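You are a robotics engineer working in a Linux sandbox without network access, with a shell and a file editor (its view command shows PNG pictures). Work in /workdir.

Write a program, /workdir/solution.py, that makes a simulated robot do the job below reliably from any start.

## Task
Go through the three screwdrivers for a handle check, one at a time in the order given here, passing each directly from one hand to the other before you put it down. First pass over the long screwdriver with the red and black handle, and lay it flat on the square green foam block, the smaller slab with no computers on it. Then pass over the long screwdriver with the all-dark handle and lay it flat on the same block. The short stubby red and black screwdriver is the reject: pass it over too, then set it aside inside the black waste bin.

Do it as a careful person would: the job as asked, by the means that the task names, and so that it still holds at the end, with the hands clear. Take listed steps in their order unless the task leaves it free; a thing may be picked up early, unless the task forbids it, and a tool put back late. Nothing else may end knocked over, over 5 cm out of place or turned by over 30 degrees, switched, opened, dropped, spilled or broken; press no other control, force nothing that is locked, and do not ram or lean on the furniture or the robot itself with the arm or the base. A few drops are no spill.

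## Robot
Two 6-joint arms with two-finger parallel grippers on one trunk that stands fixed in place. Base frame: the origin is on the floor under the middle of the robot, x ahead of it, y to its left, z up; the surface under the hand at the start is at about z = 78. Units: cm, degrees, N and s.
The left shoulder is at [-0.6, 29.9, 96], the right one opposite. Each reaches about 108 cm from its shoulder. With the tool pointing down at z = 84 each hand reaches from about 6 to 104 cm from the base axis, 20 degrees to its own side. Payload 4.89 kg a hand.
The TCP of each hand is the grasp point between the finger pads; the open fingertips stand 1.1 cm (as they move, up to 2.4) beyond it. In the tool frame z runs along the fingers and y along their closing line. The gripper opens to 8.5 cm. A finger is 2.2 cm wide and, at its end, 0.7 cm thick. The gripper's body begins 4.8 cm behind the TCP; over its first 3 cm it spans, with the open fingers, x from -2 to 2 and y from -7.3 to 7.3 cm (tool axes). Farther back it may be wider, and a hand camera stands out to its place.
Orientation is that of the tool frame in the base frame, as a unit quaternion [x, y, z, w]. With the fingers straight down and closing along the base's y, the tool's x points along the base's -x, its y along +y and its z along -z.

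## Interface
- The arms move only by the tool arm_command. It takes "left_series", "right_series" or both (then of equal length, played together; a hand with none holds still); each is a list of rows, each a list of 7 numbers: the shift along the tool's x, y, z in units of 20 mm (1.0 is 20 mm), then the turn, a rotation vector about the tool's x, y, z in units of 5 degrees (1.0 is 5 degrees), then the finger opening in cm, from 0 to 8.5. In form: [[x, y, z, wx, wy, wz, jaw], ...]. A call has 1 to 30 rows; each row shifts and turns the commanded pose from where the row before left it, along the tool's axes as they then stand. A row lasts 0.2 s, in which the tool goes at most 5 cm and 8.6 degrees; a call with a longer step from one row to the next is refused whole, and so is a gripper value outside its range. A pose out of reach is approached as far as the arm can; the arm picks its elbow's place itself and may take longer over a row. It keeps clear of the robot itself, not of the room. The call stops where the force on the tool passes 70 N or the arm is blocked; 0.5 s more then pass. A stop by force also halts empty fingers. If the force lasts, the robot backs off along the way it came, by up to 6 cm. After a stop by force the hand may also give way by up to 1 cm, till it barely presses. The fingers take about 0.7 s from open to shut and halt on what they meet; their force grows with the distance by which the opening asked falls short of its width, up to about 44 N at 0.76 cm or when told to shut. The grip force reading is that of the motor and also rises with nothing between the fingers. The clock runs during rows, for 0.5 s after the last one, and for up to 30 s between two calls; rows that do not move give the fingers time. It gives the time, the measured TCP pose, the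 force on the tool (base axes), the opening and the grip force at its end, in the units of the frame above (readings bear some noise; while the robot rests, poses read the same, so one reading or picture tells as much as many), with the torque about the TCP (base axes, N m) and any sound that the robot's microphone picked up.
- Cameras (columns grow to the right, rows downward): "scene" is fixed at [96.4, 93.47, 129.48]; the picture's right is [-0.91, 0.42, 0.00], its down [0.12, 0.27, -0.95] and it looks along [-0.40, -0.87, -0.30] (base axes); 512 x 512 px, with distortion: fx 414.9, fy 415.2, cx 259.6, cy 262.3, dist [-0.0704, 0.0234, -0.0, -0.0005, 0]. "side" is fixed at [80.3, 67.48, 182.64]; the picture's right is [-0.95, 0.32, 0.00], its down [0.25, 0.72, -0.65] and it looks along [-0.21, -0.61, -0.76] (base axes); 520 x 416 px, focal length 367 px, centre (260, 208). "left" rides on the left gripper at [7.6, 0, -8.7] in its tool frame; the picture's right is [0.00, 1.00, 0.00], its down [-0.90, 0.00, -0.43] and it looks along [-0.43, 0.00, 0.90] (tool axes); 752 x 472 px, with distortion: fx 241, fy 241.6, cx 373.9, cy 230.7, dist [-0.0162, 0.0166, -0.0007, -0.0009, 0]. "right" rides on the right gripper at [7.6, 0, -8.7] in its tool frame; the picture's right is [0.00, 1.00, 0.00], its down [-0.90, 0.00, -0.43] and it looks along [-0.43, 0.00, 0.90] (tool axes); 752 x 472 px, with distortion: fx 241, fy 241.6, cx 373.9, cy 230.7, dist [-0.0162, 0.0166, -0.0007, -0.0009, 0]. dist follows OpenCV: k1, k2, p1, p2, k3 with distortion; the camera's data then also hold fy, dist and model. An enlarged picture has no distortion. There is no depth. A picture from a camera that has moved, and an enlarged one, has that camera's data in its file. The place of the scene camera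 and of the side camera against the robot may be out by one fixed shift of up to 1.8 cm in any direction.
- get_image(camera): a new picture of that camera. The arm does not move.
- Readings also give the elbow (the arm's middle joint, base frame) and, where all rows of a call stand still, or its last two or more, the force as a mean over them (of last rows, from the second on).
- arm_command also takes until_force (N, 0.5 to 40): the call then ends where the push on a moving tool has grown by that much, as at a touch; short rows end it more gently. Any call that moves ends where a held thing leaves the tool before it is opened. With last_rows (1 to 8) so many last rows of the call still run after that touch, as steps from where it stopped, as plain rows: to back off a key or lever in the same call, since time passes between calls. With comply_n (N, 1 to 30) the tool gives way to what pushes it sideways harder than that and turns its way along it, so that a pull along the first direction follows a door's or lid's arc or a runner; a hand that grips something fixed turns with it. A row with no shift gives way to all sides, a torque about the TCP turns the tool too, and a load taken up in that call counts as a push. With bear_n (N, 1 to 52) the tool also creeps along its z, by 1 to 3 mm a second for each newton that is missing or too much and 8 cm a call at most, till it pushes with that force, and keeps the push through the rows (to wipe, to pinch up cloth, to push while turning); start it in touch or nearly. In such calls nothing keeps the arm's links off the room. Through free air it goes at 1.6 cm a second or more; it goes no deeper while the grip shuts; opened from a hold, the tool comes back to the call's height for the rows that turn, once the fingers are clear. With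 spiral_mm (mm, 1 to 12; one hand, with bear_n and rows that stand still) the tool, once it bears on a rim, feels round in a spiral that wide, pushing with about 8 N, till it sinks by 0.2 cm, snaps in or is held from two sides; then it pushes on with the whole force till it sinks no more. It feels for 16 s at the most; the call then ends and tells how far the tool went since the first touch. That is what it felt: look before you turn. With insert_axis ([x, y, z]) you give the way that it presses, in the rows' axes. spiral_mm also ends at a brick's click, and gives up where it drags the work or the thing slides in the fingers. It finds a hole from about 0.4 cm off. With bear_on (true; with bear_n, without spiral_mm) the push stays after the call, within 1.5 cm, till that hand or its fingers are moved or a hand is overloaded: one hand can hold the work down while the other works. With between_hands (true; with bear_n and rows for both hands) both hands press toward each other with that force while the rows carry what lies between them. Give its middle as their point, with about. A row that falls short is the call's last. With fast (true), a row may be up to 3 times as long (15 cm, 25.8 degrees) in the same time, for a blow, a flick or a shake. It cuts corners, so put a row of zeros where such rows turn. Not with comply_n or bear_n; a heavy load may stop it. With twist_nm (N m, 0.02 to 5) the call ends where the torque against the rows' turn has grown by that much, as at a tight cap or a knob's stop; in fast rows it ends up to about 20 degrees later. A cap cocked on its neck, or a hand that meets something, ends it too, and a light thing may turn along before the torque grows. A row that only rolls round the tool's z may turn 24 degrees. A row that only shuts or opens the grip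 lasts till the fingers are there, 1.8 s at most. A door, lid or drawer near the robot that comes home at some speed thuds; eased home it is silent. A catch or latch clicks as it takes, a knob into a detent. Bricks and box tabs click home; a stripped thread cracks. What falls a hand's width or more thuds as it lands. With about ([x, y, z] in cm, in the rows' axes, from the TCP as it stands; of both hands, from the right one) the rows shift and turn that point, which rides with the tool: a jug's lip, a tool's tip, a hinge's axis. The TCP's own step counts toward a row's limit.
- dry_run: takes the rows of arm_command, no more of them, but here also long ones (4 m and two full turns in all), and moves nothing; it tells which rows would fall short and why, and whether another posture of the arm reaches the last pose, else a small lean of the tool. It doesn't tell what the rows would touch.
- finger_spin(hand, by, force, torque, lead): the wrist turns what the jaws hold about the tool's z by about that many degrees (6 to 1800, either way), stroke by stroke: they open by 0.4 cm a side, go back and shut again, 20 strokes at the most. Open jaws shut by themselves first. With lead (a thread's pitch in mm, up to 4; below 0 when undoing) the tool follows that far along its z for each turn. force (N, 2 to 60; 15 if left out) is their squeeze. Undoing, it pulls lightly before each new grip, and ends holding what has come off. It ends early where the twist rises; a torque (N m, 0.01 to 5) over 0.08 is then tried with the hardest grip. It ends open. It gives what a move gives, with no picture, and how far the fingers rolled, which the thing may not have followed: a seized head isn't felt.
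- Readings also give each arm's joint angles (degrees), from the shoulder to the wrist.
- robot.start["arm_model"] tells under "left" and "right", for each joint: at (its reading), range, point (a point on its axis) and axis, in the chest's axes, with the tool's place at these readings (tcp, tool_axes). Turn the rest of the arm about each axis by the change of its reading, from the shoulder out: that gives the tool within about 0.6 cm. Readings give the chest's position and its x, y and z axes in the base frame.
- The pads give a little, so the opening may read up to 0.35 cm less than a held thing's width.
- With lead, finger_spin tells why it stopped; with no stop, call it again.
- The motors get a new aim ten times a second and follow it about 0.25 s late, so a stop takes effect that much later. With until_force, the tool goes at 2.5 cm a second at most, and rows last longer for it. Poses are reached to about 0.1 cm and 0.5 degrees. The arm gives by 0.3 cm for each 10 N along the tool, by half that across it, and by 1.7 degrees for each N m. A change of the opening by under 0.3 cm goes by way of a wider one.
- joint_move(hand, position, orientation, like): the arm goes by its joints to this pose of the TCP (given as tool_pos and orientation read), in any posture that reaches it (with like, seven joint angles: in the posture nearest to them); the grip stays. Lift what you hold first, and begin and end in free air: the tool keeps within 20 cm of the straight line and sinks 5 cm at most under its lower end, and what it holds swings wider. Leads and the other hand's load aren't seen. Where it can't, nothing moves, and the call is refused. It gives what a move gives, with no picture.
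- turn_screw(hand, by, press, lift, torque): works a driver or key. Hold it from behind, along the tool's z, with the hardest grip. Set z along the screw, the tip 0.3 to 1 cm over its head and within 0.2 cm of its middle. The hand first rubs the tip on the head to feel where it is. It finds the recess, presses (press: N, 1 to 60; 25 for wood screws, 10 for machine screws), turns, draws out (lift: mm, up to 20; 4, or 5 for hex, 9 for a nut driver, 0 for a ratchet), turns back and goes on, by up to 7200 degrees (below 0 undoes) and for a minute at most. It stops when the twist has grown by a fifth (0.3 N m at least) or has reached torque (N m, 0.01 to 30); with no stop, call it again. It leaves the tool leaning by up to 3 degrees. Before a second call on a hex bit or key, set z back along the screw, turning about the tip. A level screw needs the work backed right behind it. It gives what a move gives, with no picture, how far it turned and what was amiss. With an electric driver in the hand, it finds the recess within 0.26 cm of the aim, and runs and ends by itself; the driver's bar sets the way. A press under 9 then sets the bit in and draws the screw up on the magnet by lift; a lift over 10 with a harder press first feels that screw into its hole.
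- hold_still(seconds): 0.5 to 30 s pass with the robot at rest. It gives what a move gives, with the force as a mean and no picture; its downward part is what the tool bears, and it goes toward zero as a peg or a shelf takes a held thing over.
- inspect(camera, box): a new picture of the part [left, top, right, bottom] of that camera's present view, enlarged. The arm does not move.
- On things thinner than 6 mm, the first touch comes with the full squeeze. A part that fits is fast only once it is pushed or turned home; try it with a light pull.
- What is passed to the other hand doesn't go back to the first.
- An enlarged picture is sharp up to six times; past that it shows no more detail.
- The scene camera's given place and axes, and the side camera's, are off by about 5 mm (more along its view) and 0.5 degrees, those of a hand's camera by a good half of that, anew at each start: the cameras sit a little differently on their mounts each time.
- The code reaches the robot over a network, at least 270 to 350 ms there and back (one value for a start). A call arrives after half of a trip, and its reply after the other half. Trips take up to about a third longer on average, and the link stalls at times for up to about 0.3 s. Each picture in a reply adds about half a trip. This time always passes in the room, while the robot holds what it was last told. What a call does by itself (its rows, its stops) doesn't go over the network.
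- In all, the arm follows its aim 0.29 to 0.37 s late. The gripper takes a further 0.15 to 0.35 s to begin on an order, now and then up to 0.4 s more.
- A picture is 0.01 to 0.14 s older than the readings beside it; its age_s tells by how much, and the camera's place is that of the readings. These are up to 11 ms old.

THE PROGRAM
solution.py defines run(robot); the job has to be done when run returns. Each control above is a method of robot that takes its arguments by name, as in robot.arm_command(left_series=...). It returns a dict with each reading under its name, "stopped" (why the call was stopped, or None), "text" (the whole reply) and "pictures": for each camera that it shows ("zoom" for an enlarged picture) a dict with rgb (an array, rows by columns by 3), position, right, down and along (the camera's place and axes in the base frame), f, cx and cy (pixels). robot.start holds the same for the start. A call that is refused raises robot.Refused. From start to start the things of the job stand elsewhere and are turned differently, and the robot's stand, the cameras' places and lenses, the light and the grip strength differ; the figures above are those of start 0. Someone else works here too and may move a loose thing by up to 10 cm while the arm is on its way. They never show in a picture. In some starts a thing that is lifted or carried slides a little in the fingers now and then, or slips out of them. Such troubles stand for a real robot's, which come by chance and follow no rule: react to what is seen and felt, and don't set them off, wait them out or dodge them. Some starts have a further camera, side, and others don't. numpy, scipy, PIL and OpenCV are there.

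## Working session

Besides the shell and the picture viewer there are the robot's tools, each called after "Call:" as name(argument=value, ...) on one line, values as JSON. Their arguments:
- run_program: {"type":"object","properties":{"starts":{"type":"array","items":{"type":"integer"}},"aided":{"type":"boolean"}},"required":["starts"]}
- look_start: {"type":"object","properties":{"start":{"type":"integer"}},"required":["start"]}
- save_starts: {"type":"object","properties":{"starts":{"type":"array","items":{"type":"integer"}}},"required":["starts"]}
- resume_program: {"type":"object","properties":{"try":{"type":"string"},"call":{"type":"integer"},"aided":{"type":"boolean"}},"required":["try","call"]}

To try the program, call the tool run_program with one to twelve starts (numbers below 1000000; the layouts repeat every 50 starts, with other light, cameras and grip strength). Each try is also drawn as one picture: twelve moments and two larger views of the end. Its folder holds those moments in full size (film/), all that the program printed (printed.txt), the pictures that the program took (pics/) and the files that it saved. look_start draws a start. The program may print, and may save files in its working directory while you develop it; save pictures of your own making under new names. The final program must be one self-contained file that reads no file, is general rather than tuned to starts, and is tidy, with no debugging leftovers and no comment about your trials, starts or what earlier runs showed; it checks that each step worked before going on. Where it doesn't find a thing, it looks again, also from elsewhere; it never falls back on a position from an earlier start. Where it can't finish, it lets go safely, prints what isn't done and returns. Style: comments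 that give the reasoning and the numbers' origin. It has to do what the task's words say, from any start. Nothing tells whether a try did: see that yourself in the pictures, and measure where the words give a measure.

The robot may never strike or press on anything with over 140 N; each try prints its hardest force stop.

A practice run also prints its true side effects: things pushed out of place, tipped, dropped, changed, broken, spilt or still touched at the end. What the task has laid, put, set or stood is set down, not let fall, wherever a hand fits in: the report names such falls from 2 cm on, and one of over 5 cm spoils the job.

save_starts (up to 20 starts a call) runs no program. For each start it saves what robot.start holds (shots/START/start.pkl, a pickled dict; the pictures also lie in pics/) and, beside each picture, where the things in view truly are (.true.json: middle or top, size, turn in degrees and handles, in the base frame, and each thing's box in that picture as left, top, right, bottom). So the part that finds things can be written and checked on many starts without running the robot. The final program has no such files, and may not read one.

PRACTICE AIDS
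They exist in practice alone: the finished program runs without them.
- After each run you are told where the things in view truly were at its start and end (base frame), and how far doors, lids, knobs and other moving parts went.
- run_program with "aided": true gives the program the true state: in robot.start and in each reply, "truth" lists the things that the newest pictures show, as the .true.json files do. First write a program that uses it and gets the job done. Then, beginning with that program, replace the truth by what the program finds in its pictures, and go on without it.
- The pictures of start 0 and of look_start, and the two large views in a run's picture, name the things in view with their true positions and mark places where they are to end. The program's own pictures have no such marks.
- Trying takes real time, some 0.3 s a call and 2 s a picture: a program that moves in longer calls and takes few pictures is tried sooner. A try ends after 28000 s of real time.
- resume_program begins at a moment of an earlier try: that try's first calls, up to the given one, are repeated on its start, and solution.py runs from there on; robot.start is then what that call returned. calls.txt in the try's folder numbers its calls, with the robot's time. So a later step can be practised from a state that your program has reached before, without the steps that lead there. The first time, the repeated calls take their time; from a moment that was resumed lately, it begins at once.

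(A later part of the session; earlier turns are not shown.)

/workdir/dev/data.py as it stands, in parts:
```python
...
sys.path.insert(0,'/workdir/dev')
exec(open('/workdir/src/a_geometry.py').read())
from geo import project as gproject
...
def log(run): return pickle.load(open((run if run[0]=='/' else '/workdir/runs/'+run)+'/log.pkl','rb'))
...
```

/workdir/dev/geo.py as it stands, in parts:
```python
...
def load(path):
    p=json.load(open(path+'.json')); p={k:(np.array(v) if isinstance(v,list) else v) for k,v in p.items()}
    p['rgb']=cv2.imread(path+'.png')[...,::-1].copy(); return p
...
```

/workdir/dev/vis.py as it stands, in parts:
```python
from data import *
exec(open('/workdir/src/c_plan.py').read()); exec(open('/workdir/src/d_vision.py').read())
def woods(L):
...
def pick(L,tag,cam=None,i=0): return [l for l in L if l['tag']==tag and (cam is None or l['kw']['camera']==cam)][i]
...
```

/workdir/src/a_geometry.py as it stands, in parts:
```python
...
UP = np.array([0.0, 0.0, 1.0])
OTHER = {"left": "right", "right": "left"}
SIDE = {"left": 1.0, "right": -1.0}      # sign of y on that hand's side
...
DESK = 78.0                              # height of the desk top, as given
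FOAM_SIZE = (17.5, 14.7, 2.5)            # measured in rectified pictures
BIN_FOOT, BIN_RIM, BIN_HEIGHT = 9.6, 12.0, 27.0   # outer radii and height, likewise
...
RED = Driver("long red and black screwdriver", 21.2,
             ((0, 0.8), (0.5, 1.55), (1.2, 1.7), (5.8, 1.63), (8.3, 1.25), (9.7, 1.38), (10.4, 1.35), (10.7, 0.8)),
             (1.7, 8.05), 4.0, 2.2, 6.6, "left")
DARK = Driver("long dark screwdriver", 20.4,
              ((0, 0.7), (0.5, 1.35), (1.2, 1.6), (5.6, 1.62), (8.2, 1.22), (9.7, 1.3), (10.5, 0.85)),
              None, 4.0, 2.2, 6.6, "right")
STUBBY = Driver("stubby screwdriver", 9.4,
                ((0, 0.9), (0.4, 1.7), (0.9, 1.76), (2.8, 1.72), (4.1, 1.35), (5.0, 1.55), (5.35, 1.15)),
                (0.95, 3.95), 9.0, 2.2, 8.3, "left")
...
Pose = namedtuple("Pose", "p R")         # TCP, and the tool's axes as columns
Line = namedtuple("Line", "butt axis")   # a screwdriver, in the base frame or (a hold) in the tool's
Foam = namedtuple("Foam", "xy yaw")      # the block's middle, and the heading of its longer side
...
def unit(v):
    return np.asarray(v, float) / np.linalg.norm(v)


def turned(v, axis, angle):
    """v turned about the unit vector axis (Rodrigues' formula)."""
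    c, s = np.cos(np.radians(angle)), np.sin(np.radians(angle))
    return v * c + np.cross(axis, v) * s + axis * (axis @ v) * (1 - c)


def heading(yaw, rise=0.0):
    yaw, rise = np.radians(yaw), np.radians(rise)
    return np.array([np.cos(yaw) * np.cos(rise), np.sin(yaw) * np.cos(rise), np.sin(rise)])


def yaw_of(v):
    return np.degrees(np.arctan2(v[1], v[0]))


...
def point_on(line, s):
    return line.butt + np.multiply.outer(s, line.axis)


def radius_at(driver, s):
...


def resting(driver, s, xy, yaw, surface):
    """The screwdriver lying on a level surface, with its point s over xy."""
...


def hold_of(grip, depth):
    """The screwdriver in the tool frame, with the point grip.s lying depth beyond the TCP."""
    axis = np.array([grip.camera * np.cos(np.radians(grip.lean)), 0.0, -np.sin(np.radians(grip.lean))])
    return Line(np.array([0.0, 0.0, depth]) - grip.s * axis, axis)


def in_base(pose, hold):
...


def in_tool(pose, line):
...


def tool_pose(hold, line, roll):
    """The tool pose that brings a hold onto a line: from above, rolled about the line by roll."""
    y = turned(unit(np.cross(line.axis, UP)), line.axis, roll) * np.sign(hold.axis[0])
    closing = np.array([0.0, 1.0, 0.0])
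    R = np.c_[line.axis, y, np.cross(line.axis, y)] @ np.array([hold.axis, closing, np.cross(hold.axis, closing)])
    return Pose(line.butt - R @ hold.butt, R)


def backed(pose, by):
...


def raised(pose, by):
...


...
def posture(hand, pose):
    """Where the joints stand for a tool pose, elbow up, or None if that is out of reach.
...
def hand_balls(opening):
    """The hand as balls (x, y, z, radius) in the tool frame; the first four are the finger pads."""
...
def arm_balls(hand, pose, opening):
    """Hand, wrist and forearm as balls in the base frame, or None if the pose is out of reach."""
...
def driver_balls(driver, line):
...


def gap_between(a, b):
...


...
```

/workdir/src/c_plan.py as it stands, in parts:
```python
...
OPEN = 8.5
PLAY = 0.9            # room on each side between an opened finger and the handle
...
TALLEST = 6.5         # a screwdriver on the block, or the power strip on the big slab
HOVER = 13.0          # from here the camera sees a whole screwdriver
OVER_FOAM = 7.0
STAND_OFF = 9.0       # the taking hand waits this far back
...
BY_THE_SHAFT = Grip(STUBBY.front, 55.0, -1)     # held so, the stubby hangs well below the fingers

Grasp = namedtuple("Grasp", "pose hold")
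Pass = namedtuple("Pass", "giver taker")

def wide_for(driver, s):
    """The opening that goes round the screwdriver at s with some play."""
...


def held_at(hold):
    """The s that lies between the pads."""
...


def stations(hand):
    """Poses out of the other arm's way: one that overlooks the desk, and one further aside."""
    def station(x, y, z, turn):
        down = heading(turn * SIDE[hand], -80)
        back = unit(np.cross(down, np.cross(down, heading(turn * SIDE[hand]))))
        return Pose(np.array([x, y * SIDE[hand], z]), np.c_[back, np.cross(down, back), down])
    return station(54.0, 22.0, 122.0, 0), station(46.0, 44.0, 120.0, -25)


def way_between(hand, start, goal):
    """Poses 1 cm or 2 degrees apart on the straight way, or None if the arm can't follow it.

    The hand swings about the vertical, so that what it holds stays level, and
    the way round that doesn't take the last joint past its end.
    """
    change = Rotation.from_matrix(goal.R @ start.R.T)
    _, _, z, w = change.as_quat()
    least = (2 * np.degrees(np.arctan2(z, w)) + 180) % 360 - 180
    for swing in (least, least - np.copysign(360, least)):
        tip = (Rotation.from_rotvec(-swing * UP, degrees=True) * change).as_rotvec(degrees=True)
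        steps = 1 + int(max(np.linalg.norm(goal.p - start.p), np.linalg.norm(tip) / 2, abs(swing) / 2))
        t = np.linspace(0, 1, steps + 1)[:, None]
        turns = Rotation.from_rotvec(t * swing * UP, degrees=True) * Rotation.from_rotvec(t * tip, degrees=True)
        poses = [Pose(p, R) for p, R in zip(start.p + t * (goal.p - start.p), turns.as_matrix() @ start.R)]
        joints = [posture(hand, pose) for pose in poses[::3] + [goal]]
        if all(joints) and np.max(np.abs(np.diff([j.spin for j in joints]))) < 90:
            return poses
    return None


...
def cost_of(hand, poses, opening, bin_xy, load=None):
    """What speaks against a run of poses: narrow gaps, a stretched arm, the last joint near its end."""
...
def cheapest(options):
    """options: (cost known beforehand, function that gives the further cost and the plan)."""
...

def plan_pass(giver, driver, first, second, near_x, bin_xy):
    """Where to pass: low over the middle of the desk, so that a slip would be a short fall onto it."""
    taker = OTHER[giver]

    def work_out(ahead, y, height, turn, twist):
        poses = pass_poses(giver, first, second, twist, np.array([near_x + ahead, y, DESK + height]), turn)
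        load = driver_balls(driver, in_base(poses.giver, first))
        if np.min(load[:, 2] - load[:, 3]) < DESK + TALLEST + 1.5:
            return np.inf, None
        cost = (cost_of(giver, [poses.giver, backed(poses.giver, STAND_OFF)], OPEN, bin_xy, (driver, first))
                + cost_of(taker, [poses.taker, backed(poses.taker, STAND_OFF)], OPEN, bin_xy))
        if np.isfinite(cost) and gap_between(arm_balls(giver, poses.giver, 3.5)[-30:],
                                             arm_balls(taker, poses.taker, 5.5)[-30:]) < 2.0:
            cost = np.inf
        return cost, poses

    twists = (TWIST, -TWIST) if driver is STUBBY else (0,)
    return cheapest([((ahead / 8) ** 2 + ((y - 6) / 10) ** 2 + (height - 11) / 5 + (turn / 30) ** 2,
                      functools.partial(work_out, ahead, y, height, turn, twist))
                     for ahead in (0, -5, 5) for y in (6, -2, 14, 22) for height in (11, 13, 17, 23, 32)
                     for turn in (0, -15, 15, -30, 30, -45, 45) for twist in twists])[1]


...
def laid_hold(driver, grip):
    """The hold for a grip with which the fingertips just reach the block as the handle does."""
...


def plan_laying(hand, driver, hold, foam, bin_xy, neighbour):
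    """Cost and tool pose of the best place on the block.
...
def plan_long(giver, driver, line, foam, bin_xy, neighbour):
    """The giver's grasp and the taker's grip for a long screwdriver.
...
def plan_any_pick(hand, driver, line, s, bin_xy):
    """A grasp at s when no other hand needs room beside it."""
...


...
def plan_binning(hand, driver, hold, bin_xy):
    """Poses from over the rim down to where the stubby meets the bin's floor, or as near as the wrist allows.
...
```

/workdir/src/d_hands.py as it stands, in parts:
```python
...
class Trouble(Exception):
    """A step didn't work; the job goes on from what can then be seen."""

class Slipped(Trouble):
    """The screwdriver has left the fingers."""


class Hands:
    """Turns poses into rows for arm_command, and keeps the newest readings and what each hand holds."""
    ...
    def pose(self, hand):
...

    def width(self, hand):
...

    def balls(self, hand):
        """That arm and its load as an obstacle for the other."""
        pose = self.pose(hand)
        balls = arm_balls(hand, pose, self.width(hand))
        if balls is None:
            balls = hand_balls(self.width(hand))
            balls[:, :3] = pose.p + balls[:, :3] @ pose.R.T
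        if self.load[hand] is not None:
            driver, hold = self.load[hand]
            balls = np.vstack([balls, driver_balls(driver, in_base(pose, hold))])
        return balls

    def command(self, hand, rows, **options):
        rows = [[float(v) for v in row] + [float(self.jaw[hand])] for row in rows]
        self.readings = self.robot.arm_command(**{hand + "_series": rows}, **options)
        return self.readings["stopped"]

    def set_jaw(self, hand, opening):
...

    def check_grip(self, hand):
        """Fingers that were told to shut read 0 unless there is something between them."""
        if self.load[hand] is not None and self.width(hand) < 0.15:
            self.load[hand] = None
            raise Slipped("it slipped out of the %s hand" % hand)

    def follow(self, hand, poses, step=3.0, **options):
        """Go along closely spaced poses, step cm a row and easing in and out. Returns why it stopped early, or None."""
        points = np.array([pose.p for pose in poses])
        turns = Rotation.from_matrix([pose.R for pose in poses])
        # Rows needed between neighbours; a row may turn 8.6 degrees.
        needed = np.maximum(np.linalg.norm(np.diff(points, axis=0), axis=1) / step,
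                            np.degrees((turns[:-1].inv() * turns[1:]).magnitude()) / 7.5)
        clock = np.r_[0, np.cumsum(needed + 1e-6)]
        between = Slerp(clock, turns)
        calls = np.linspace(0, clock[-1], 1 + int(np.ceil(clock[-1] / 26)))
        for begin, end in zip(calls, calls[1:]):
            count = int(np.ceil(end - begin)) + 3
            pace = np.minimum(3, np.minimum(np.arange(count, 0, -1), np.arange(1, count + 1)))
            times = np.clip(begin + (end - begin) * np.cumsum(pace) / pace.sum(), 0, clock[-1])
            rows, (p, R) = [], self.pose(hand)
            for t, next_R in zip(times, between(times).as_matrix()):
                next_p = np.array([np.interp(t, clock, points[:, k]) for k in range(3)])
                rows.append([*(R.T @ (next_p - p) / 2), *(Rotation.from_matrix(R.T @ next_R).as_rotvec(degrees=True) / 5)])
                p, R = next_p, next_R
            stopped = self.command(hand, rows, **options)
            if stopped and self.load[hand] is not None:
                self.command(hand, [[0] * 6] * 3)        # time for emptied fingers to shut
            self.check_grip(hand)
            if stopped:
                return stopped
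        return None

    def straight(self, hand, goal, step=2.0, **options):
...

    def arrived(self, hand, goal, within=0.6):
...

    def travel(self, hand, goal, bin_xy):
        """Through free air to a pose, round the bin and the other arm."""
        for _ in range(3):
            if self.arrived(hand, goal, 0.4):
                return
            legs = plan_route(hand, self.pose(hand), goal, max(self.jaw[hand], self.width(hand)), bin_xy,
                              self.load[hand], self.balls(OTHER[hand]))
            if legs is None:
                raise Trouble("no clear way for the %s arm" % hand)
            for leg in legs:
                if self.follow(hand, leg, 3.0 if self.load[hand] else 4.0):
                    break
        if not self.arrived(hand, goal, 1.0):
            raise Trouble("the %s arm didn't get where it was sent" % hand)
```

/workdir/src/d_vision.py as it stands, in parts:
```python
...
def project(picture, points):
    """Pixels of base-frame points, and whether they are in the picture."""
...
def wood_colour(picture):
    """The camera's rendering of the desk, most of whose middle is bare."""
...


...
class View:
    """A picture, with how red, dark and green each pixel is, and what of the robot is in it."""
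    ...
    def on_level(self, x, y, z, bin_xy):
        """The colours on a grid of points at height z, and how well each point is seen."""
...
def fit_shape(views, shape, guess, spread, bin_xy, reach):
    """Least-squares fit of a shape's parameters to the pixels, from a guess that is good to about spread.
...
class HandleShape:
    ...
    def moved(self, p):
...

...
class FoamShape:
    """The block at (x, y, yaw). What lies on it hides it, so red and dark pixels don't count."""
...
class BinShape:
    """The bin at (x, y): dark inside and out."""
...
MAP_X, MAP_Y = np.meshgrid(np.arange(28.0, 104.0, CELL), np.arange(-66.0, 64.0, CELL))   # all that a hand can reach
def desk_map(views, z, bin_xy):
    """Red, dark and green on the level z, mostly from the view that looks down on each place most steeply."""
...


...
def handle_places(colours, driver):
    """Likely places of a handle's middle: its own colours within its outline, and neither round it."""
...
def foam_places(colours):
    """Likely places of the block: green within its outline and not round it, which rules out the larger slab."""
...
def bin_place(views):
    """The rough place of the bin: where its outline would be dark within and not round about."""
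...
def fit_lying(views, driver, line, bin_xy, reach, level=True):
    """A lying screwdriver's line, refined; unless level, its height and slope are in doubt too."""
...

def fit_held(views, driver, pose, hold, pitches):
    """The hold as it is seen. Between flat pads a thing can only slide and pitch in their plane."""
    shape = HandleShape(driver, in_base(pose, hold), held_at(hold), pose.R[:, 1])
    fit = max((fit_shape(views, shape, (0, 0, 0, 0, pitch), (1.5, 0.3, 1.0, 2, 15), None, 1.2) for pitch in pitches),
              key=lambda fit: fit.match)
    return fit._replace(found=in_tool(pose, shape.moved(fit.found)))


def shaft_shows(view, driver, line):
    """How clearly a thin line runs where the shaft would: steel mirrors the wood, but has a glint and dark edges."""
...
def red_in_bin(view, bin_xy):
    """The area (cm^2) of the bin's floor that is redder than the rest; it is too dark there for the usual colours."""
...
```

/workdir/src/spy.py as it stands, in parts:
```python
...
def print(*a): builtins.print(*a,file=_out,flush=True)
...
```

```bash
cd /workdir && cat > src/e_job.py <<'E'


class Eyes:
    """Takes the hand cameras' pictures."""

    def __init__(self, robot, hands):
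        self.robot, self.hands = robot, hands
        self.wood = {}

    def view(self, camera, picture):
        if camera not in self.wood:      # the first picture overlooks the desk, and the exposure is fixed
            self.wood[camera] = wood_colour(picture)
        hands = {hand: (self.hands.pose(hand), self.hands.width(hand), self.hands.arm(hand)) for hand in OTHER}
        return View(picture, self.wood[camera], camera, hands)

    def look(self, *cameras):
        return [self.view(camera, self.robot.get_image(camera=camera)["pictures"][camera]) for camera in cameras]

    def enlarge(self, view, point, half):
        """An enlarged picture of what lies within half cm of a point; the hand must not have moved since view."""
        pixel = project(view.picture, point)[0]
        half = half * view.picture["f"] / ((point - view.origin) @ view.picture["along"])
        last = np.array(view.colours.shape[1::-1]) - 1
        box = [int(v) for corner in (pixel - half, pixel + half) for v in np.clip(corner, 0, last)]
        return self.view(view.camera, self.robot.inspect(camera=view.camera, box=box)["pictures"]["zoom"])


# ---------------------------------------------------------------------------
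# The job
# ---------------------------------------------------------------------------

ATTEMPTS = 8          # for each screwdriver


class Job:
    def __init__(self, robot):
        self.hands = Hands(robot)
        self.eyes = Eyes(robot, self.hands)
        self.bin = self.foam = None
        self.lines = {}                  # where each screwdriver last lay
        self.passed, self.put, self.done = set(), set(), set()
        self.second = None               # the hold planned for the taking hand

    def see_to(self, driver):
        """Do whatever is still to be done for one screwdriver, until it is seen to be in its place."""
        self.done.discard(driver)
        for attempt in range(ATTEMPTS):
            try:
                if self.hands.holder() is None:
                    line = self.find(driver)
                    if driver in self.put and line is not None and lies_on(self.foam, driver, line):
                        self.done.add(driver)
                    elif line is None and driver is STUBBY and driver in self.passed:
                        self.check_bin()
                    elif line is None:
                        raise Trouble("it is nowhere to be seen")
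                    if driver in self.done:
                        return True
                    self.pick(driver, line, attempt)
                if driver not in self.passed:
                    self.pass_over(driver)
                if driver is not STUBBY:
                    self.lay(driver)
                else:
                    self.put_in_bin(driver)
                    return True
            except Trouble as trouble:
                print("%s: %s" % (driver.name, trouble))
                self.hands.withdraw()
        return False
E
echo
```

```text
(no output)
```

```bash
cd /workdir && python - <<'E'
s=open('src/e_job.py').read()
s=s[:s.index('ATTEMPTS = 8')]
s+='''ATTEMPTS = 8          # for each screwdriver
LEAST_MATCH = 0.55    # a shape fitted to the right thing overlaps it by 0.65 to 0.9


def over_block(foam, xy):
    """How far points lie inside the block's outline; below 0 outside it."""
    axes = np.c_[heading(foam.yaw), heading(foam.yaw + 90)][:2]
    return np.min(np.array(FOAM_SIZE[:2]) / 2 - np.abs((xy - foam.xy) @ axes), axis=-1)


def surface_at(foam, xy):
    return DESK + FOAM_SIZE[2] * (over_block(foam, xy) > 0)


def lies_on(foam, driver, line):
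    """Whether the block bears it on both sides of its centre of mass, which is in the handle."""
    return bool(np.all(over_block(foam, point_on(line, np.array([0.2, 0.6]) * driver.length)[:, :2]) > 0))


def may_lean(foam, driver, line):
    """Whether it is partly over the block's edge, and so may not lie level."""
    inside = over_block(foam, driver_balls(driver, line)[:, :2])
    return np.max(inside) > -0.5 and not lies_on(foam, driver, line)


def hovering(grasp):
    return raised(backed(grasp.pose, 4.0), HOVER - 4.0)


class Job:
    def __init__(self, robot):
        self.hands = Hands(robot)
        self.eyes = Eyes(robot, self.hands)
        self.bin = self.foam = None
        self.lines = {}                  # where each screwdriver was last seen lying
        self.passed, self.laid = set(), set()
        self.second = None               # the grip planned for the taking hand

    def see_to(self, driver):
        """Do whatever is still to be done for one screwdriver. True once it is seen in its place."""
        for attempt in range(ATTEMPTS):
            try:
                if self.hands.holder() is None:
                    if driver is STUBBY and driver in self.passed and self.shows_in_bin():
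                        return True
                    self.find(driver)
                    if driver in self.laid and lies_on(self.foam, driver, self.lines[driver]):
                        return True
                    self.laid.discard(driver)
                    self.pick(driver, attempt)
                if driver not in self.passed:
                    self.pass_over(driver)
                if driver is STUBBY:
                    self.put_in_bin()
                else:
                    self.lay(driver)
            except Trouble as trouble:
                print("%s: %s" % (driver.name, trouble))
                self.hands.withdraw()
        return False

    # -- Looking ------------------------------------------------------------

    def locate_bin(self, views):
        fit = fit_shape(views, BinShape(), bin_place(views), (10, 10), None, 5.0)
        if fit.match < 0.75:             # a true fit gives 0.87 or more
            raise Trouble("the bin isn't to be seen")
        self.bin = fit.found

    def locate_block(self, views):
        def fit_at(xy, yaw):
            return fit_shape(views, FoamShape(), (*xy, yaw), (5, 5, 30), self.bin, 2.5)

        fit = fit_at(*self.foam) if self.foam else None
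        if fit is None or fit.match < 0.75:
            _, xy, yaw = foam_places(desk_map(views, DESK + FOAM_SIZE[2], self.bin))[0]
            fit = max((fit_at(xy, yaw), fit_at(xy, yaw + 90)), key=lambda fit: fit.match)
        if fit.match < 0.7:
            raise Trouble("the foam block isn't to be seen")
        self.foam = Foam(fit.found[:2], fit.found[2])

    def examine(self, views, driver, xy, yaw):
        """Enlarge a likely place and fit the screwdriver there, either way round. Gives the evidence and the line."""
        middle = np.append(xy, surface_at(self.foam, xy) + 1.6)
        view = max(views, key=lambda view: view.on_level(*middle[:, None, None], self.bin)[1])
        view = self.eyes.enlarge(view, middle, 17.0)
        results = []
        for turn in (0, 180):
            line = resting(driver, driver.profile[-1][0] / 2, xy, yaw + turn, surface_at(self.foam, xy))
            fit = fit_lying([view], driver, line, self.bin, 1.5)
            if may_lean(self.foam, driver, fit.found):
                fit = fit_lying([view, *views], driver, fit.found, self.bin, 1.5, level=False)
            evidence = fit.match + 0.5 * min(shaft_shows(view, driver, fit.found), 0.45)
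            results.append((evidence * (fit.match > LEAST_MATCH), fit.found))
        return max(results, key=lambda result: result[0])

    def find(self, driver):
        """Look over the desk for the bin, the block and a screwdriver; from elsewhere if need be."""
        trouble = None
        for outlook in OUTLOOKS:
            try:
                for hand in OTHER:
                    self.hands.travel(hand, station(hand, outlook), self.bin)
                views = self.eyes.look(*OTHER)
                self.locate_bin(views)
                self.locate_block(views)
            except Trouble as problem:
                trouble = problem
                continue
            colours = desk_map(views, surface_at(self.foam, np.dstack([MAP_X, MAP_Y])) + 1.6, self.bin)
            evidence, line = max((self.examine(views, driver, xy, yaw) for _, xy, yaw in handle_places(colours, driver)),
                                 key=lambda result: result[0])
            if evidence > 0.8:
                self.lines[driver] = line
                return
        raise trouble or Trouble("it isn't to be seen")

    def seen_again(self, hand, driver, along, aside):
        """The lying screwdriver as that hand now sees it, provided that it is within so many cm of where it was."""
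        line = self.lines[driver]
        fit = fit_lying(self.eyes.look(hand), driver, line, self.bin, 1.5, not may_lean(self.foam, driver, line))
        s = np.array([0.2, 0.7]) * driver.profile[-1][0]
        shifts = np.abs((point_on(fit.found, s) - point_on(line, s)) @ np.c_[line.axis, np.cross(UP, line.axis)])
        if fit.match < LEAST_MATCH or np.any(shifts > (along, aside)):
            raise Trouble("it isn't where it was seen")
        return fit.found

    def check_hold(self, hand, s):
        """Look at a held screwdriver with both cameras, and correct the hold if its point s is clearly off."""
        driver, hold = self.hands.load[hand]
        fit = fit_held(self.eyes.look(*OTHER), driver, self.hands.pose(hand), hold)
        points = np.array([held_at(hold), s])
        off = np.linalg.norm(point_on(fit.found, points) - point_on(hold, points), axis=1)
        if fit.match > LEAST_MATCH and np.max(off) > 0.9:
            self.hands.load[hand] = (driver, fit.found)
        return self.hands.load[hand][1]

    def shows_in_bin(self):
        hand = OTHER[STUBBY.giver]
        self.hands.travel(hand, self.way_into_bin(hand, hold_of(BY_THE_SHAFT, 0.9))[0], self.bin)
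        return red_in_bin(*self.eyes.look(hand), self.bin) > 2.0      # its two red bands cover 7 to 12 cm^2

    # -- Doing --------------------------------------------------------------

    def neighbour(self, driver):
        """The other long screwdriver as balls, if it is on the block."""
        return next((driver_balls(other, self.lines[other]) for other in self.laid - {driver}), None)

    def plan_grasp(self, hand, driver, attempt):
        line = self.lines[driver]
        if driver in self.passed:        # it was dropped or has rolled; try another part of the handle each time
            s = (0.5, 0.25, 0.65)[attempt % 3] * driver.profile[-1][0]
            grasp = plan_any_pick(hand, driver, line, s, self.bin)
        elif driver is STUBBY:
            grasp, self.second = plan_any_pick(hand, driver, line, driver.rear, self.bin), BY_THE_SHAFT
        else:
            grasp, self.second = plan_long(hand, driver, line, self.foam, self.bin, self.neighbour(driver)) or (None, None)
        if grasp is None:
            raise Trouble("the %s hand can't get at it" % hand)
        return grasp

    def pick(self, driver, attempt):
        """Pick it up; once it has been passed, only with the hand that it was passed to."""
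        hands, hand = self.hands, OTHER[driver.giver] if driver in self.passed else driver.giver
        hands.travel(OTHER[hand], station(OTHER[hand], ASIDE), self.bin)
        hands.travel(hand, hovering(self.plan_grasp(hand, driver, attempt)), self.bin)
        self.lines[driver] = self.seen_again(hand, driver, 2.5, 2.5)
        grasp = self.plan_grasp(hand, driver, attempt)
        hands.travel(hand, hovering(grasp), self.bin)
        hands.set_jaw(hand, wide_for(driver, held_at(grasp.hold)))
        # It may be moved at any time, so look again before the fingers go round it, and before they shut.
        hands.straight(hand, backed(grasp.pose, 4.0))
        self.seen_again(hand, driver, 2.5, PLAY)
        hands.straight(hand, grasp.pose, 0.5, until_force=8)
        if not hands.arrived(hand, grasp.pose, 0.8):
            raise Trouble("the fingers met something beside it")
        self.seen_again(hand, driver, 2.5, PLAY + 0.5)
        hands.take(hand, driver, grasp.hold)
        hands.straight(hand, raised(grasp.pose, TALLEST + 3.0))

    def pass_over(self, driver):
        hands, giver, taker = self.hands, driver.giver, OTHER[driver.giver]
        first = hands.load[giver][1]
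        second = hold_of(self.second, 0.9) if driver is STUBBY else laid_hold(driver, self.second)
        poses = plan_pass(giver, driver, first, second, self.foam.xy[0] - 18.0, self.bin)
        if poses is None:
            raise Trouble("there is no room to pass it")
        hands.travel(giver, poses.giver, self.bin)
        hands.travel(taker, backed(poses.taker, STAND_OFF), self.bin)
        goal, s = poses.taker, held_at(second)
        seen = self.check_hold(giver, s)
        if seen is not first:            # it has slid: follow it, but keep the hands as far apart as planned
            if driver is not STUBBY:
                s += held_at(seen) - held_at(first)
            line = in_base(poses.giver, seen)
            goal = Pose(goal.p + point_on(line, s) - point_on(in_base(goal, second), held_at(second)), goal.R)
            second = between_pads(in_tool(goal, line))
        hands.set_jaw(taker, max(3.0, wide_for(driver, s)))
        hands.straight(taker, backed(goal, 3.0))
        hands.straight(taker, goal, 0.5, until_force=6)
        if not hands.arrived(taker, goal, 0.8):
            raise Trouble("the taking hand met something")
        hands.take(taker, driver, second)
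        hands.let_go(giver, wide_for(driver, held_at(seen)) + 0.6)
        self.passed.add(driver)
        hands.straight(giver, backed(poses.giver, STAND_OFF))
        hands.set_jaw(giver, OPEN)
        self.check_hold(taker, 0.0)
        hands.travel(giver, station(giver, OUTLOOKS[0]), self.bin)

    def block_moved(self):
        """Look at the block again; what lies on it goes along with it."""
        before = self.foam
        self.locate_block(self.eyes.look(*OTHER))
        turn = (self.foam.yaw - before.yaw + 90) % 180 - 90
        if np.linalg.norm(self.foam.xy - before.xy) < 2.0 and abs(turn) < 8:      # within the error of two looks
            self.foam = before
            return False
        for driver in self.laid:
            butt, axis = self.lines[driver]
            self.lines[driver] = Line(np.append(self.foam.xy, 0) + turned(butt - np.append(before.xy, 0), UP, turn),
                                      turned(axis, UP, turn))
        return True

    def lay(self, driver):
        hands, hand = self.hands, OTHER[driver.giver]
        hold = hands.load[hand][1]
        pose = plan_laying(hand, driver, hold, self.foam, self.bin, self.neighbour(driver))[1]
        if pose is None:
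            raise Trouble("no place on the block is within reach")
        hands.travel(OTHER[hand], station(OTHER[hand], OUTLOOKS[0]), self.bin)
        hands.travel(hand, raised(pose, OVER_FOAM), self.bin)
        if self.block_moved():
            raise Trouble("the block has been moved")
        hands.straight(hand, raised(pose, 1.2), 0.5, until_force=10)
        touched = hands.straight(hand, raised(pose, -1.5), 0.15, until_force=5)
        if not touched or self.block_moved():
            hands.straight(hand, raised(pose, OVER_FOAM))
            raise Trouble("the block isn't where it was seen")
        self.lines[driver] = in_base(hands.pose(hand), hold)
        hands.let_go(hand, wide_for(driver, held_at(hold)) - 0.4)
        self.laid.add(driver)
        hands.withdraw()

    def way_into_bin(self, hand, hold):
        poses = plan_binning(hand, STUBBY, hold, self.bin)
        if poses is None:
            raise Trouble("the bin is out of reach")
        return poses

    def put_in_bin(self):
        hands, hand = self.hands, OTHER[STUBBY.giver]
        hold = hands.load[hand][1]
        for _ in range(3):               # straight from above, the bin's place is seen best
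            hands.travel(hand, self.way_into_bin(hand, hold)[0], self.bin)
            before = self.bin
            self.locate_bin(self.eyes.look(hand))
            if np.linalg.norm(self.bin - before) < 2.0:
                break
        poses = self.way_into_bin(hand, hold)
        hands.travel(hand, poses[0], self.bin)
        try:
            if hands.follow(hand, poses[:-1], 0.5, until_force=8):
                raise Trouble("the hand met the bin")
            hands.straight(hand, raised(poses[-1], -1.0), 0.2, until_force=4)
            hands.let_go(hand, max(3.0, wide_for(STUBBY, held_at(hold))))
        finally:
            now = hands.pose(hand)
            hands.follow(hand, [now] + [pose for pose in poses[::-1] if pose.p[2] > now.p[2]], 1.5)
        hands.set_jaw(hand, OPEN)

    def set_back(self):
        """When the job can't be finished: lower what is still held to where it came from, and let go."""
        hands, hand = self.hands, self.hands.holder()
        driver, hold = hands.load[hand]
        pose = plan_setting_back(hand, driver, hold, self.lines[driver], self.bin)
        try:
            if pose is not None:
                hands.travel(hand, raised(pose, HOVER), self.bin)
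        except Trouble as trouble:
            print("%s: %s" % (driver.name, trouble))
        now = hands.pose(hand)
        if hands.load[hand] is not None:
            hands.straight(hand, raised(now, DESK - now.p[2]), 0.4, until_force=5)
            hands.let_go(hand, wide_for(driver, held_at(hold)))

    def finish(self):
        """Leave nothing in the hands, and the hands clear of everything."""
        try:
            if self.hands.holder() is not None:
                self.set_back()
        except Trouble as trouble:
            print(trouble)
        try:
            self.hands.withdraw()
            for hand in OTHER:
                self.hands.travel(hand, station(hand, OUTLOOKS[0]), self.bin)
        except Trouble as trouble:
            print(trouble)


def run(robot):
    job = Job(robot)
    steps = [RED, DARK, STUBBY, RED, DARK]       # the long ones once more, in case they were disturbed
    while steps and job.see_to(steps[0]):
        steps.pop(0)
    job.finish()
    if steps:
        print("Not done: " + ", ".join(driver.name for driver in dict.fromkeys(steps)) + ".")
    else:
        print("All three were passed over; the long ones lie on the block, the stubby is in the bin.")
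'''
open('src/e_job.py','w').write(s)

s=open('src/c_plan.py').read()
a=s.index('def stations(hand):'); b=s.index('def way_between(')
s=s[:a]+'''def station(hand, place):
    """The pose at one of the OUTLOOKS, or ASIDE: fingers nearly down, camera on the robot's side."""
    x, y, z, turn = place
    ahead, down = heading(turn * SIDE[hand]), heading(turn * SIDE[hand], -80)
    back = unit(np.cross(down, np.cross(down, ahead)))
    return Pose(np.array([x, y * SIDE[hand], z]), np.c_[back, np.cross(down, back), down])


'''+s[b:]
s=s.replace('''
Grasp = namedtuple(''','''# (x, y, z, turn) for the left hand, mirrored for the right; all well above the bin's rim.
ASIDE = (46.0, 44.0, 120.0, -25)                # out of the other arm's way
OUTLOOKS = ((52.0, 22.0, 122.0, 0), ASIDE, (44.0, 16.0, 116.0, 15), (68.0, 24.0, 122.0, 0))

Grasp = namedtuple(''')
s+='''

def plan_setting_back(hand, driver, hold, line, bin_xy):
    """A pose that brings a hold down where the screwdriver lay before, as nearly level as the hand allows."""
    def work_out(turn, rise):
        axis = heading(yaw_of(line.axis) + turn, rise)
        pose = tool_pose(hold, Line(point_on(line, driver.rear) - driver.rear * axis, axis), 0.0)
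        return cost_of(hand, [pose, raised(pose, HOVER)], OPEN, bin_xy), pose

    return cheapest([(abs(turn) / 30 + abs(rise) / 10, functools.partial(work_out, turn, rise))
                     for turn in range(-180, 180, 30) for rise in (-driver.slope, 15, 30, 45)])[1]
'''
open('src/c_plan.py','w').write(s)

s=open('src/a_geometry.py').read()
s=s.replace('''def tool_pose(hold''','''def between_pads(hold):
    """A hold brought into the plane between the pads, as shutting them does."""
    return Line(hold.butt * [1, 0, 1], unit(hold.axis * [1, 0, 1]))


def tool_pose(hold''')
open('src/a_geometry.py','w').write(s)

s=open('src/d_vision.py').read()
s=s.replace('def fit_held(views, driver, pose, hold, pitches):','def fit_held(views, driver, pose, hold):')
s=s.replace('for pitch in pitches),','for pitch in (0, -20, 20)),')
s=s.replace('found=in_tool(pose, shape.moved(fit.found)))','found=between_pads(in_tool(pose, shape.moved(fit.found))))')
open('src/d_vision.py','w').write(s)

s=open('src/d_hands.py').read()
a=s.index('    def balls(self, hand):'); b=s.index('    def command(')
s=s[:a]+'''    def holder(self):
        return next((hand for hand in OTHER if self.load[hand] is not None), None)

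    def arm(self, hand):
        """That arm as balls; only the hand, if the arm stands outside the model's range."""
        pose = self.pose(hand)
        balls = arm_balls(hand, pose, self.width(hand))
        if balls is None:
            balls = hand_balls(self.width(hand))
            balls[:, :3] = pose.p + balls[:, :3] @ pose.R.T
        return balls

    def obstacle(self, hand):
        """That arm and its load, for the other to keep off."""
        if self.load[hand] is None:
            return self.arm(hand)
        driver, hold = self.load[hand]
        return np.vstack([self.arm(hand), driver_balls(driver, in_base(self.pose(hand), hold))])

'''+s[b:]
a=s.index('    def check_grip('); b=s.index('    def follow(')
s=s[:a]+'''    def check_grip(self):
        """Fingers that were told to shut read 0 unless there is something between them."""
        for hand in OTHER:
            if self.load[hand] is not None and self.width(hand) < 0.15:
                self.load[hand] = None
                raise Trouble("it slipped out of the %s hand" % hand)

    def take(self, hand, driver, hold):
        """Shut the fingers, and keep them shut only if they stop at about the screwdriver's width."""
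        before = self.jaw[hand]
        thickness = 2 * np.max(radius_at(driver, held_at(hold) + np.array([-0.8, 0.8])))
        if abs(self.set_jaw(hand, 0.0) - thickness) > max(0.3, 0.25 * thickness):
            self.set_jaw(hand, before)
            raise Trouble("the %s hand didn't get hold of it" % hand)
        self.load[hand] = (driver, hold)

    def let_go(self, hand, opening):
        self.load[hand] = None
        self.set_jaw(hand, opening)
        self.check_grip()

    def withdraw(self):
        """Draw empty hands back from whatever they are at, and open them."""
        for hand in OTHER:
            if self.load[hand] is None and self.jaw[hand] < OPEN:
                self.straight(hand, backed(self.pose(hand), 5.0))
                self.straight(hand, raised(self.pose(hand), 5.0))
                self.set_jaw(hand, OPEN)

'''+s[b:]
s=s.replace('''            if stopped and self.load[hand] is not None:
                self.command(hand, [[0] * 6] * 3)        # time for emptied fingers to shut
            self.check_grip(hand)''','''            if stopped and self.holder() is not None:
                self.command(hand, [[0] * 6] * 3)        # time for emptied fingers to shut
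            self.check_grip()''')
s=s.replace("self.balls(OTHER[hand])","self.obstacle(OTHER[hand])")
s=s.replace('''class Slipped(Trouble):
    """The screwdriver has left the fingers."""


''','')
open('src/d_hands.py','w').write(s)
E
cat > src/spy.py <<'E'

import json, time, builtins, pickle, traceback
_out=open('out.txt','w')
def print(*a): builtins.print(*a,file=_out,flush=True)
KEY={RED.name:'flat',DARK.name:'cross',STUBBY.name:'stubby'}
np.set_printoptions(precision=2,suppress=True,linewidth=200)
class Spy:
    def __init__(s,robot): s.r=robot; s.start=robot.start; s.Refused=robot.Refused; s.last=robot.start; s.T={}; s.log=[]; s.tag=''; s.n=0; s.trace=[]; s.note(robot.start)
    def note(s,r):
        for o in r.get('truth') or []:
            k=o['name'].split()[0]
            if o['name'] in ('foam block','waste bin') or o['name'].endswith(' screwdriver'):
                job=getattr(s,'_job',None) if '_job' in s.__dict__ else None
                held=job and job.hands.holder() and KEY[job.hands.load[job.hands.holder()][0].name]==k
                if k in s.T and not held and np.linalg.norm(np.subtract(o['centre'],s.T[k]['centre']))>1.0: print('   ~ moved',s.n,s.tag,k,s.T[k]['centre'],s.T[k]['yaw'],'->',o['centre'],o['yaw'],o['tilt'])
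                s.T[k]=o
    def __getattr__(s,n):
        def f(**kw):
            r=getattr(s.r,n)(**kw); s.n+=1
            if r.get('pictures'):
                s.note(r)
                pic=dict(list(r['pictures'].values())[0])
                s.log.append(dict(tag=s.tag,n=s.n,call=n,kw=kw,pic=pic,truth=r.get('truth'),T=dict(s.T),load=[(h,KEY[l[0].name],tuple(l[1])) for h,l in s._job.hands.load.items() if l],readings={k:v for k,v in s.last.items() if k not in ('pictures','text','truth')}))
            else:
                s.last=r
                s.note(r); s.trace.append(dict(n=s.n,tag=s.tag,T=dict(s.T),seen=[o['name'] for o in r.get('truth') or []],load=[(h,KEY[l[0].name],tuple(l[1])) for h,l in s._job.hands.load.items() if l],readings={k:v for k,v in r.items() if k not in ('pictures','text','truth')}))
                if r['stopped']: print('   !',s.n,r['clock'],s.tag,r['stopped'][:70],r['left_width'],r['right_width'],r['left_tool_pos'],r['right_tool_pos'])
            return r
        return f
def _true(spy,d):
    o=spy.T.get(KEY[d.name])
    if o is None: return None
    c=np.array(o['centre']); h=np.array(o['handles'][0])
    if o['tilt']==0 and c[2]<82.2 and (c[2]<79.7 or c[2]>81.9): return resting(d,d.length/2,c[:2],o['yaw'],DESK if c[2]<80.5 else DESK+2.5)
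    a=unit(c-h); a=heading(o['yaw'],np.degrees(np.arcsin(a[2])))
    side=unit(np.cross(a,UP)); a=turned(a,side,-d.slope*np.cos(np.radians(o['tilt'])))
    return Line(h-a*(d.length/2-np.linalg.norm(c-h)),a)
def _err(a,b,s=3):
    if b is None: return ''
    d=point_on(a,s)-point_on(b,s); return np.array([d@b.axis,d@unit(np.cross(UP,b.axis)),d[2],(yaw_of(a.axis)-yaw_of(b.axis)+180)%360-180,np.degrees(np.arcsin(a.axis[2])-np.arcsin(b.axis[2]))]).round(1)
_run=run
def run(robot):
    spy=Spy(robot); G=globals(); last={}
    def wrap(owner,name,after=None,tag=False):
        f=owner[name] if isinstance(owner,dict) else getattr(owner,name)
        def g(*a,**k):
            old=spy.tag
            if tag: spy.tag=(old+'/' if old else '')+name+''.join(' '+KEY[x.name] for x in a if isinstance(x,Driver) and not old)
            try:
                r=f(*a,**k)
                if after: after(r,*a,**k)
                return r
            finally: spy.tag=old
        owner.__setitem__(name,g) if isinstance(owner,dict) else setattr(owner,name,g)
    wrap(Job,'__init__',lambda r,job,rb: spy.__dict__.update(_job=job))
    wrap(G,'fit_lying',lambda r,v,d,*a,**k: print('    fit',spy.n,spy.tag,'m%.2f'%r.match,'seen %.0f'%r.seen,_err(r.found,_true(spy,d))) if 'examine' not in spy.tag else last.setdefault('m',[]).append(round(r.match,2)))
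    wrap(G,'shaft_shows',lambda r,*a: last.setdefault('s',[]).append(round(float(r),2)))
    wrap(Job,'examine',lambda r,job,v,d,*a: print('    cand',spy.n,KEY[d.name],'e%.2f'%r[0],*last.pop('m'),'sh',*last.pop('s'),_err(r[1],_true(spy,d))),True)
    wrap(G,'fit_held',lambda r,v,d,P,hold: print('    held',spy.n,spy.tag,'m%.2f'%r.match,'fit',_err(in_base(P,r.found),_true(spy,d),held_at(hold)),'plan',_err(in_base(P,hold),_true(spy,d),held_at(hold))))
    wrap(Job,'locate_bin',lambda r,job,v: print('    bin',spy.n,job.bin-np.array(spy.T['waste']['centre'][:2]) if 'waste' in spy.T else job.bin))
    wrap(Job,'locate_block',lambda r,job,v: print('    foam',spy.n,spy.tag,*((job.foam.xy-np.array(spy.T['foam']['centre'][:2]),'%.1f'%((job.foam.yaw-spy.T['foam']['yaw']-76.7+90)%180-90)) if 'foam' in spy.T else job.foam)))
    wrap(Hands,'take',lambda r,H,h,d,hold: print('    took',spy.n,h,H.width(h),'s %.1f'%held_at(hold),'axis',hold.axis))
    wrap(Hands,'let_go',lambda r,H,h,o: print('    letgo',spy.n,h,H.pose(h).p))
    for n in('find','pick','pass_over','lay','put_in_bin','shows_in_bin','finish','seen_again','check_hold','block_moved'): wrap(Job,n,None,True)
    try: _run(spy)
    except Exception: print(traceback.format_exc()); raise
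    finally:
        print('end',spy.last['clock'],{k:(o['centre'],o['yaw'],o['tilt']) for k,o in spy.T.items()})
        pickle.dump(spy.log,open('log.pkl','wb')); pickle.dump(spy.trace,open('trace.pkl','wb'))
E
cat > build.sh <<'E'
#!/bin/sh
# usage: build.sh [spy]
cd /workdir; cat src/a_geometry.py src/c_plan.py src/d_vision.py src/d_hands.py src/e_job.py ${1:+src/spy.py} > solution.py && python -m py_compile solution.py && wc -l solution.py
E
chmod +x build.sh; ./build.sh spy
cd dev; python - <<'E'
from vis import *
import json
g=[]
for s in range(40):
    T=[o for f in glob.glob(f'/workdir/shots/{s}/pics/*scene*.true.json') for o in (lambda j:j if isinstance(j,list) else j.get('things',j))(json.load(open(f)))]
    D={o['name']:o['centre'] for o in T}
    try: g.append([D['foam block'][0],np.mean([D[k+' screwdriver'][0] for k in('flat','cross','stubby')])])
    except KeyError: pass
g=np.array(g); print(len(g),g.min(0),g.max(0),(g[:,0]-g[:,1]).mean(),(g[:,0]-g[:,1]).std(), g.std(0))
for o in OUTLOOKS: print([ (posture(h,station(h,o)) and round(posture(h,station(h,o)).slack,1)) for h in OTHER], gap_between(*[arm_balls(h,station(h,o),OPEN) for h in OTHER]))
E
```

```text
1473 solution.py
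40 [62.9  46.27] [89.  64.2] 21.285833333333336 5.930284270402032 [6.44 4.13]
[np.float64(22.5), np.float64(22.5)] 28.099999999999994
[np.float64(29.2), np.float64(29.2)] 61.9935119163964
[np.float64(28.9), np.float64(28.9)] 16.175074952619553
[np.float64(12.9), np.float64(12.9)] 32.099999999999994
```

```bash
cd /workdir && python - <<'E'
s=open('src/e_job.py').read()
a=s.index('def over_block('); b=s.index('def hovering(')
blk=s[a:b]; s=s[:a]+s[b:]
s=s.replace("plan_pass(giver, driver, first, second, self.foam.xy[0] - 18.0, self.bin)","plan_pass(giver, driver, first, second, self.lines[driver], self.foam, self.bin)")
open('src/e_job.py','w').write(s)
s=open('src/a_geometry.py').read()
k=s.index('''# ---------------------------------------------------------------------------
# The arms: posture''')
m=s.index('def hold_of(')
s=s[:m]+blk.replace("inside = over_block(foam, driver_balls(driver, line)[:, :2])","inside = over_block(foam, point_on(line, np.linspace(0, driver.length, 15))[:, :2])")+s[m:]
open('src/a_geometry.py','w').write(s)
s=open('src/c_plan.py').read()
s=s.replace('''def plan_pass(giver, driver, first, second, near_x, bin_xy):
    """Where to pass: low over the middle of the desk, so that a slip would be a short fall onto it."""
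    taker = OTHER[giver]
''','''def plan_pass(giver, driver, first, second, line, foam, bin_xy):
    """Where to pass: low, beside the block and no nearer the desk's edge than it lay, so that a slip does no harm."""
    taker = OTHER[giver]
    near_x = np.clip(point_on(line, driver.rear)[0], 56.0, 62.0)
''')
s=s.replace('''    return cheapest([((ahead / 8) ** 2 + ((y - 6) / 10) ** 2 + (height - 11) / 5 + (turn / 30) ** 2,
''','''    return cheapest([((ahead / 8) ** 2 + ((y - 6) / 14) ** 2 + (height - 11) / 5 + (turn / 30) ** 2
                      + 0.2 * max(0, 6 + over_block(foam, np.array([near_x + ahead, y]))),
''')
open('src/c_plan.py','w').write(s)
E
./build.sh spy
```

```text
1475 solution.py
```

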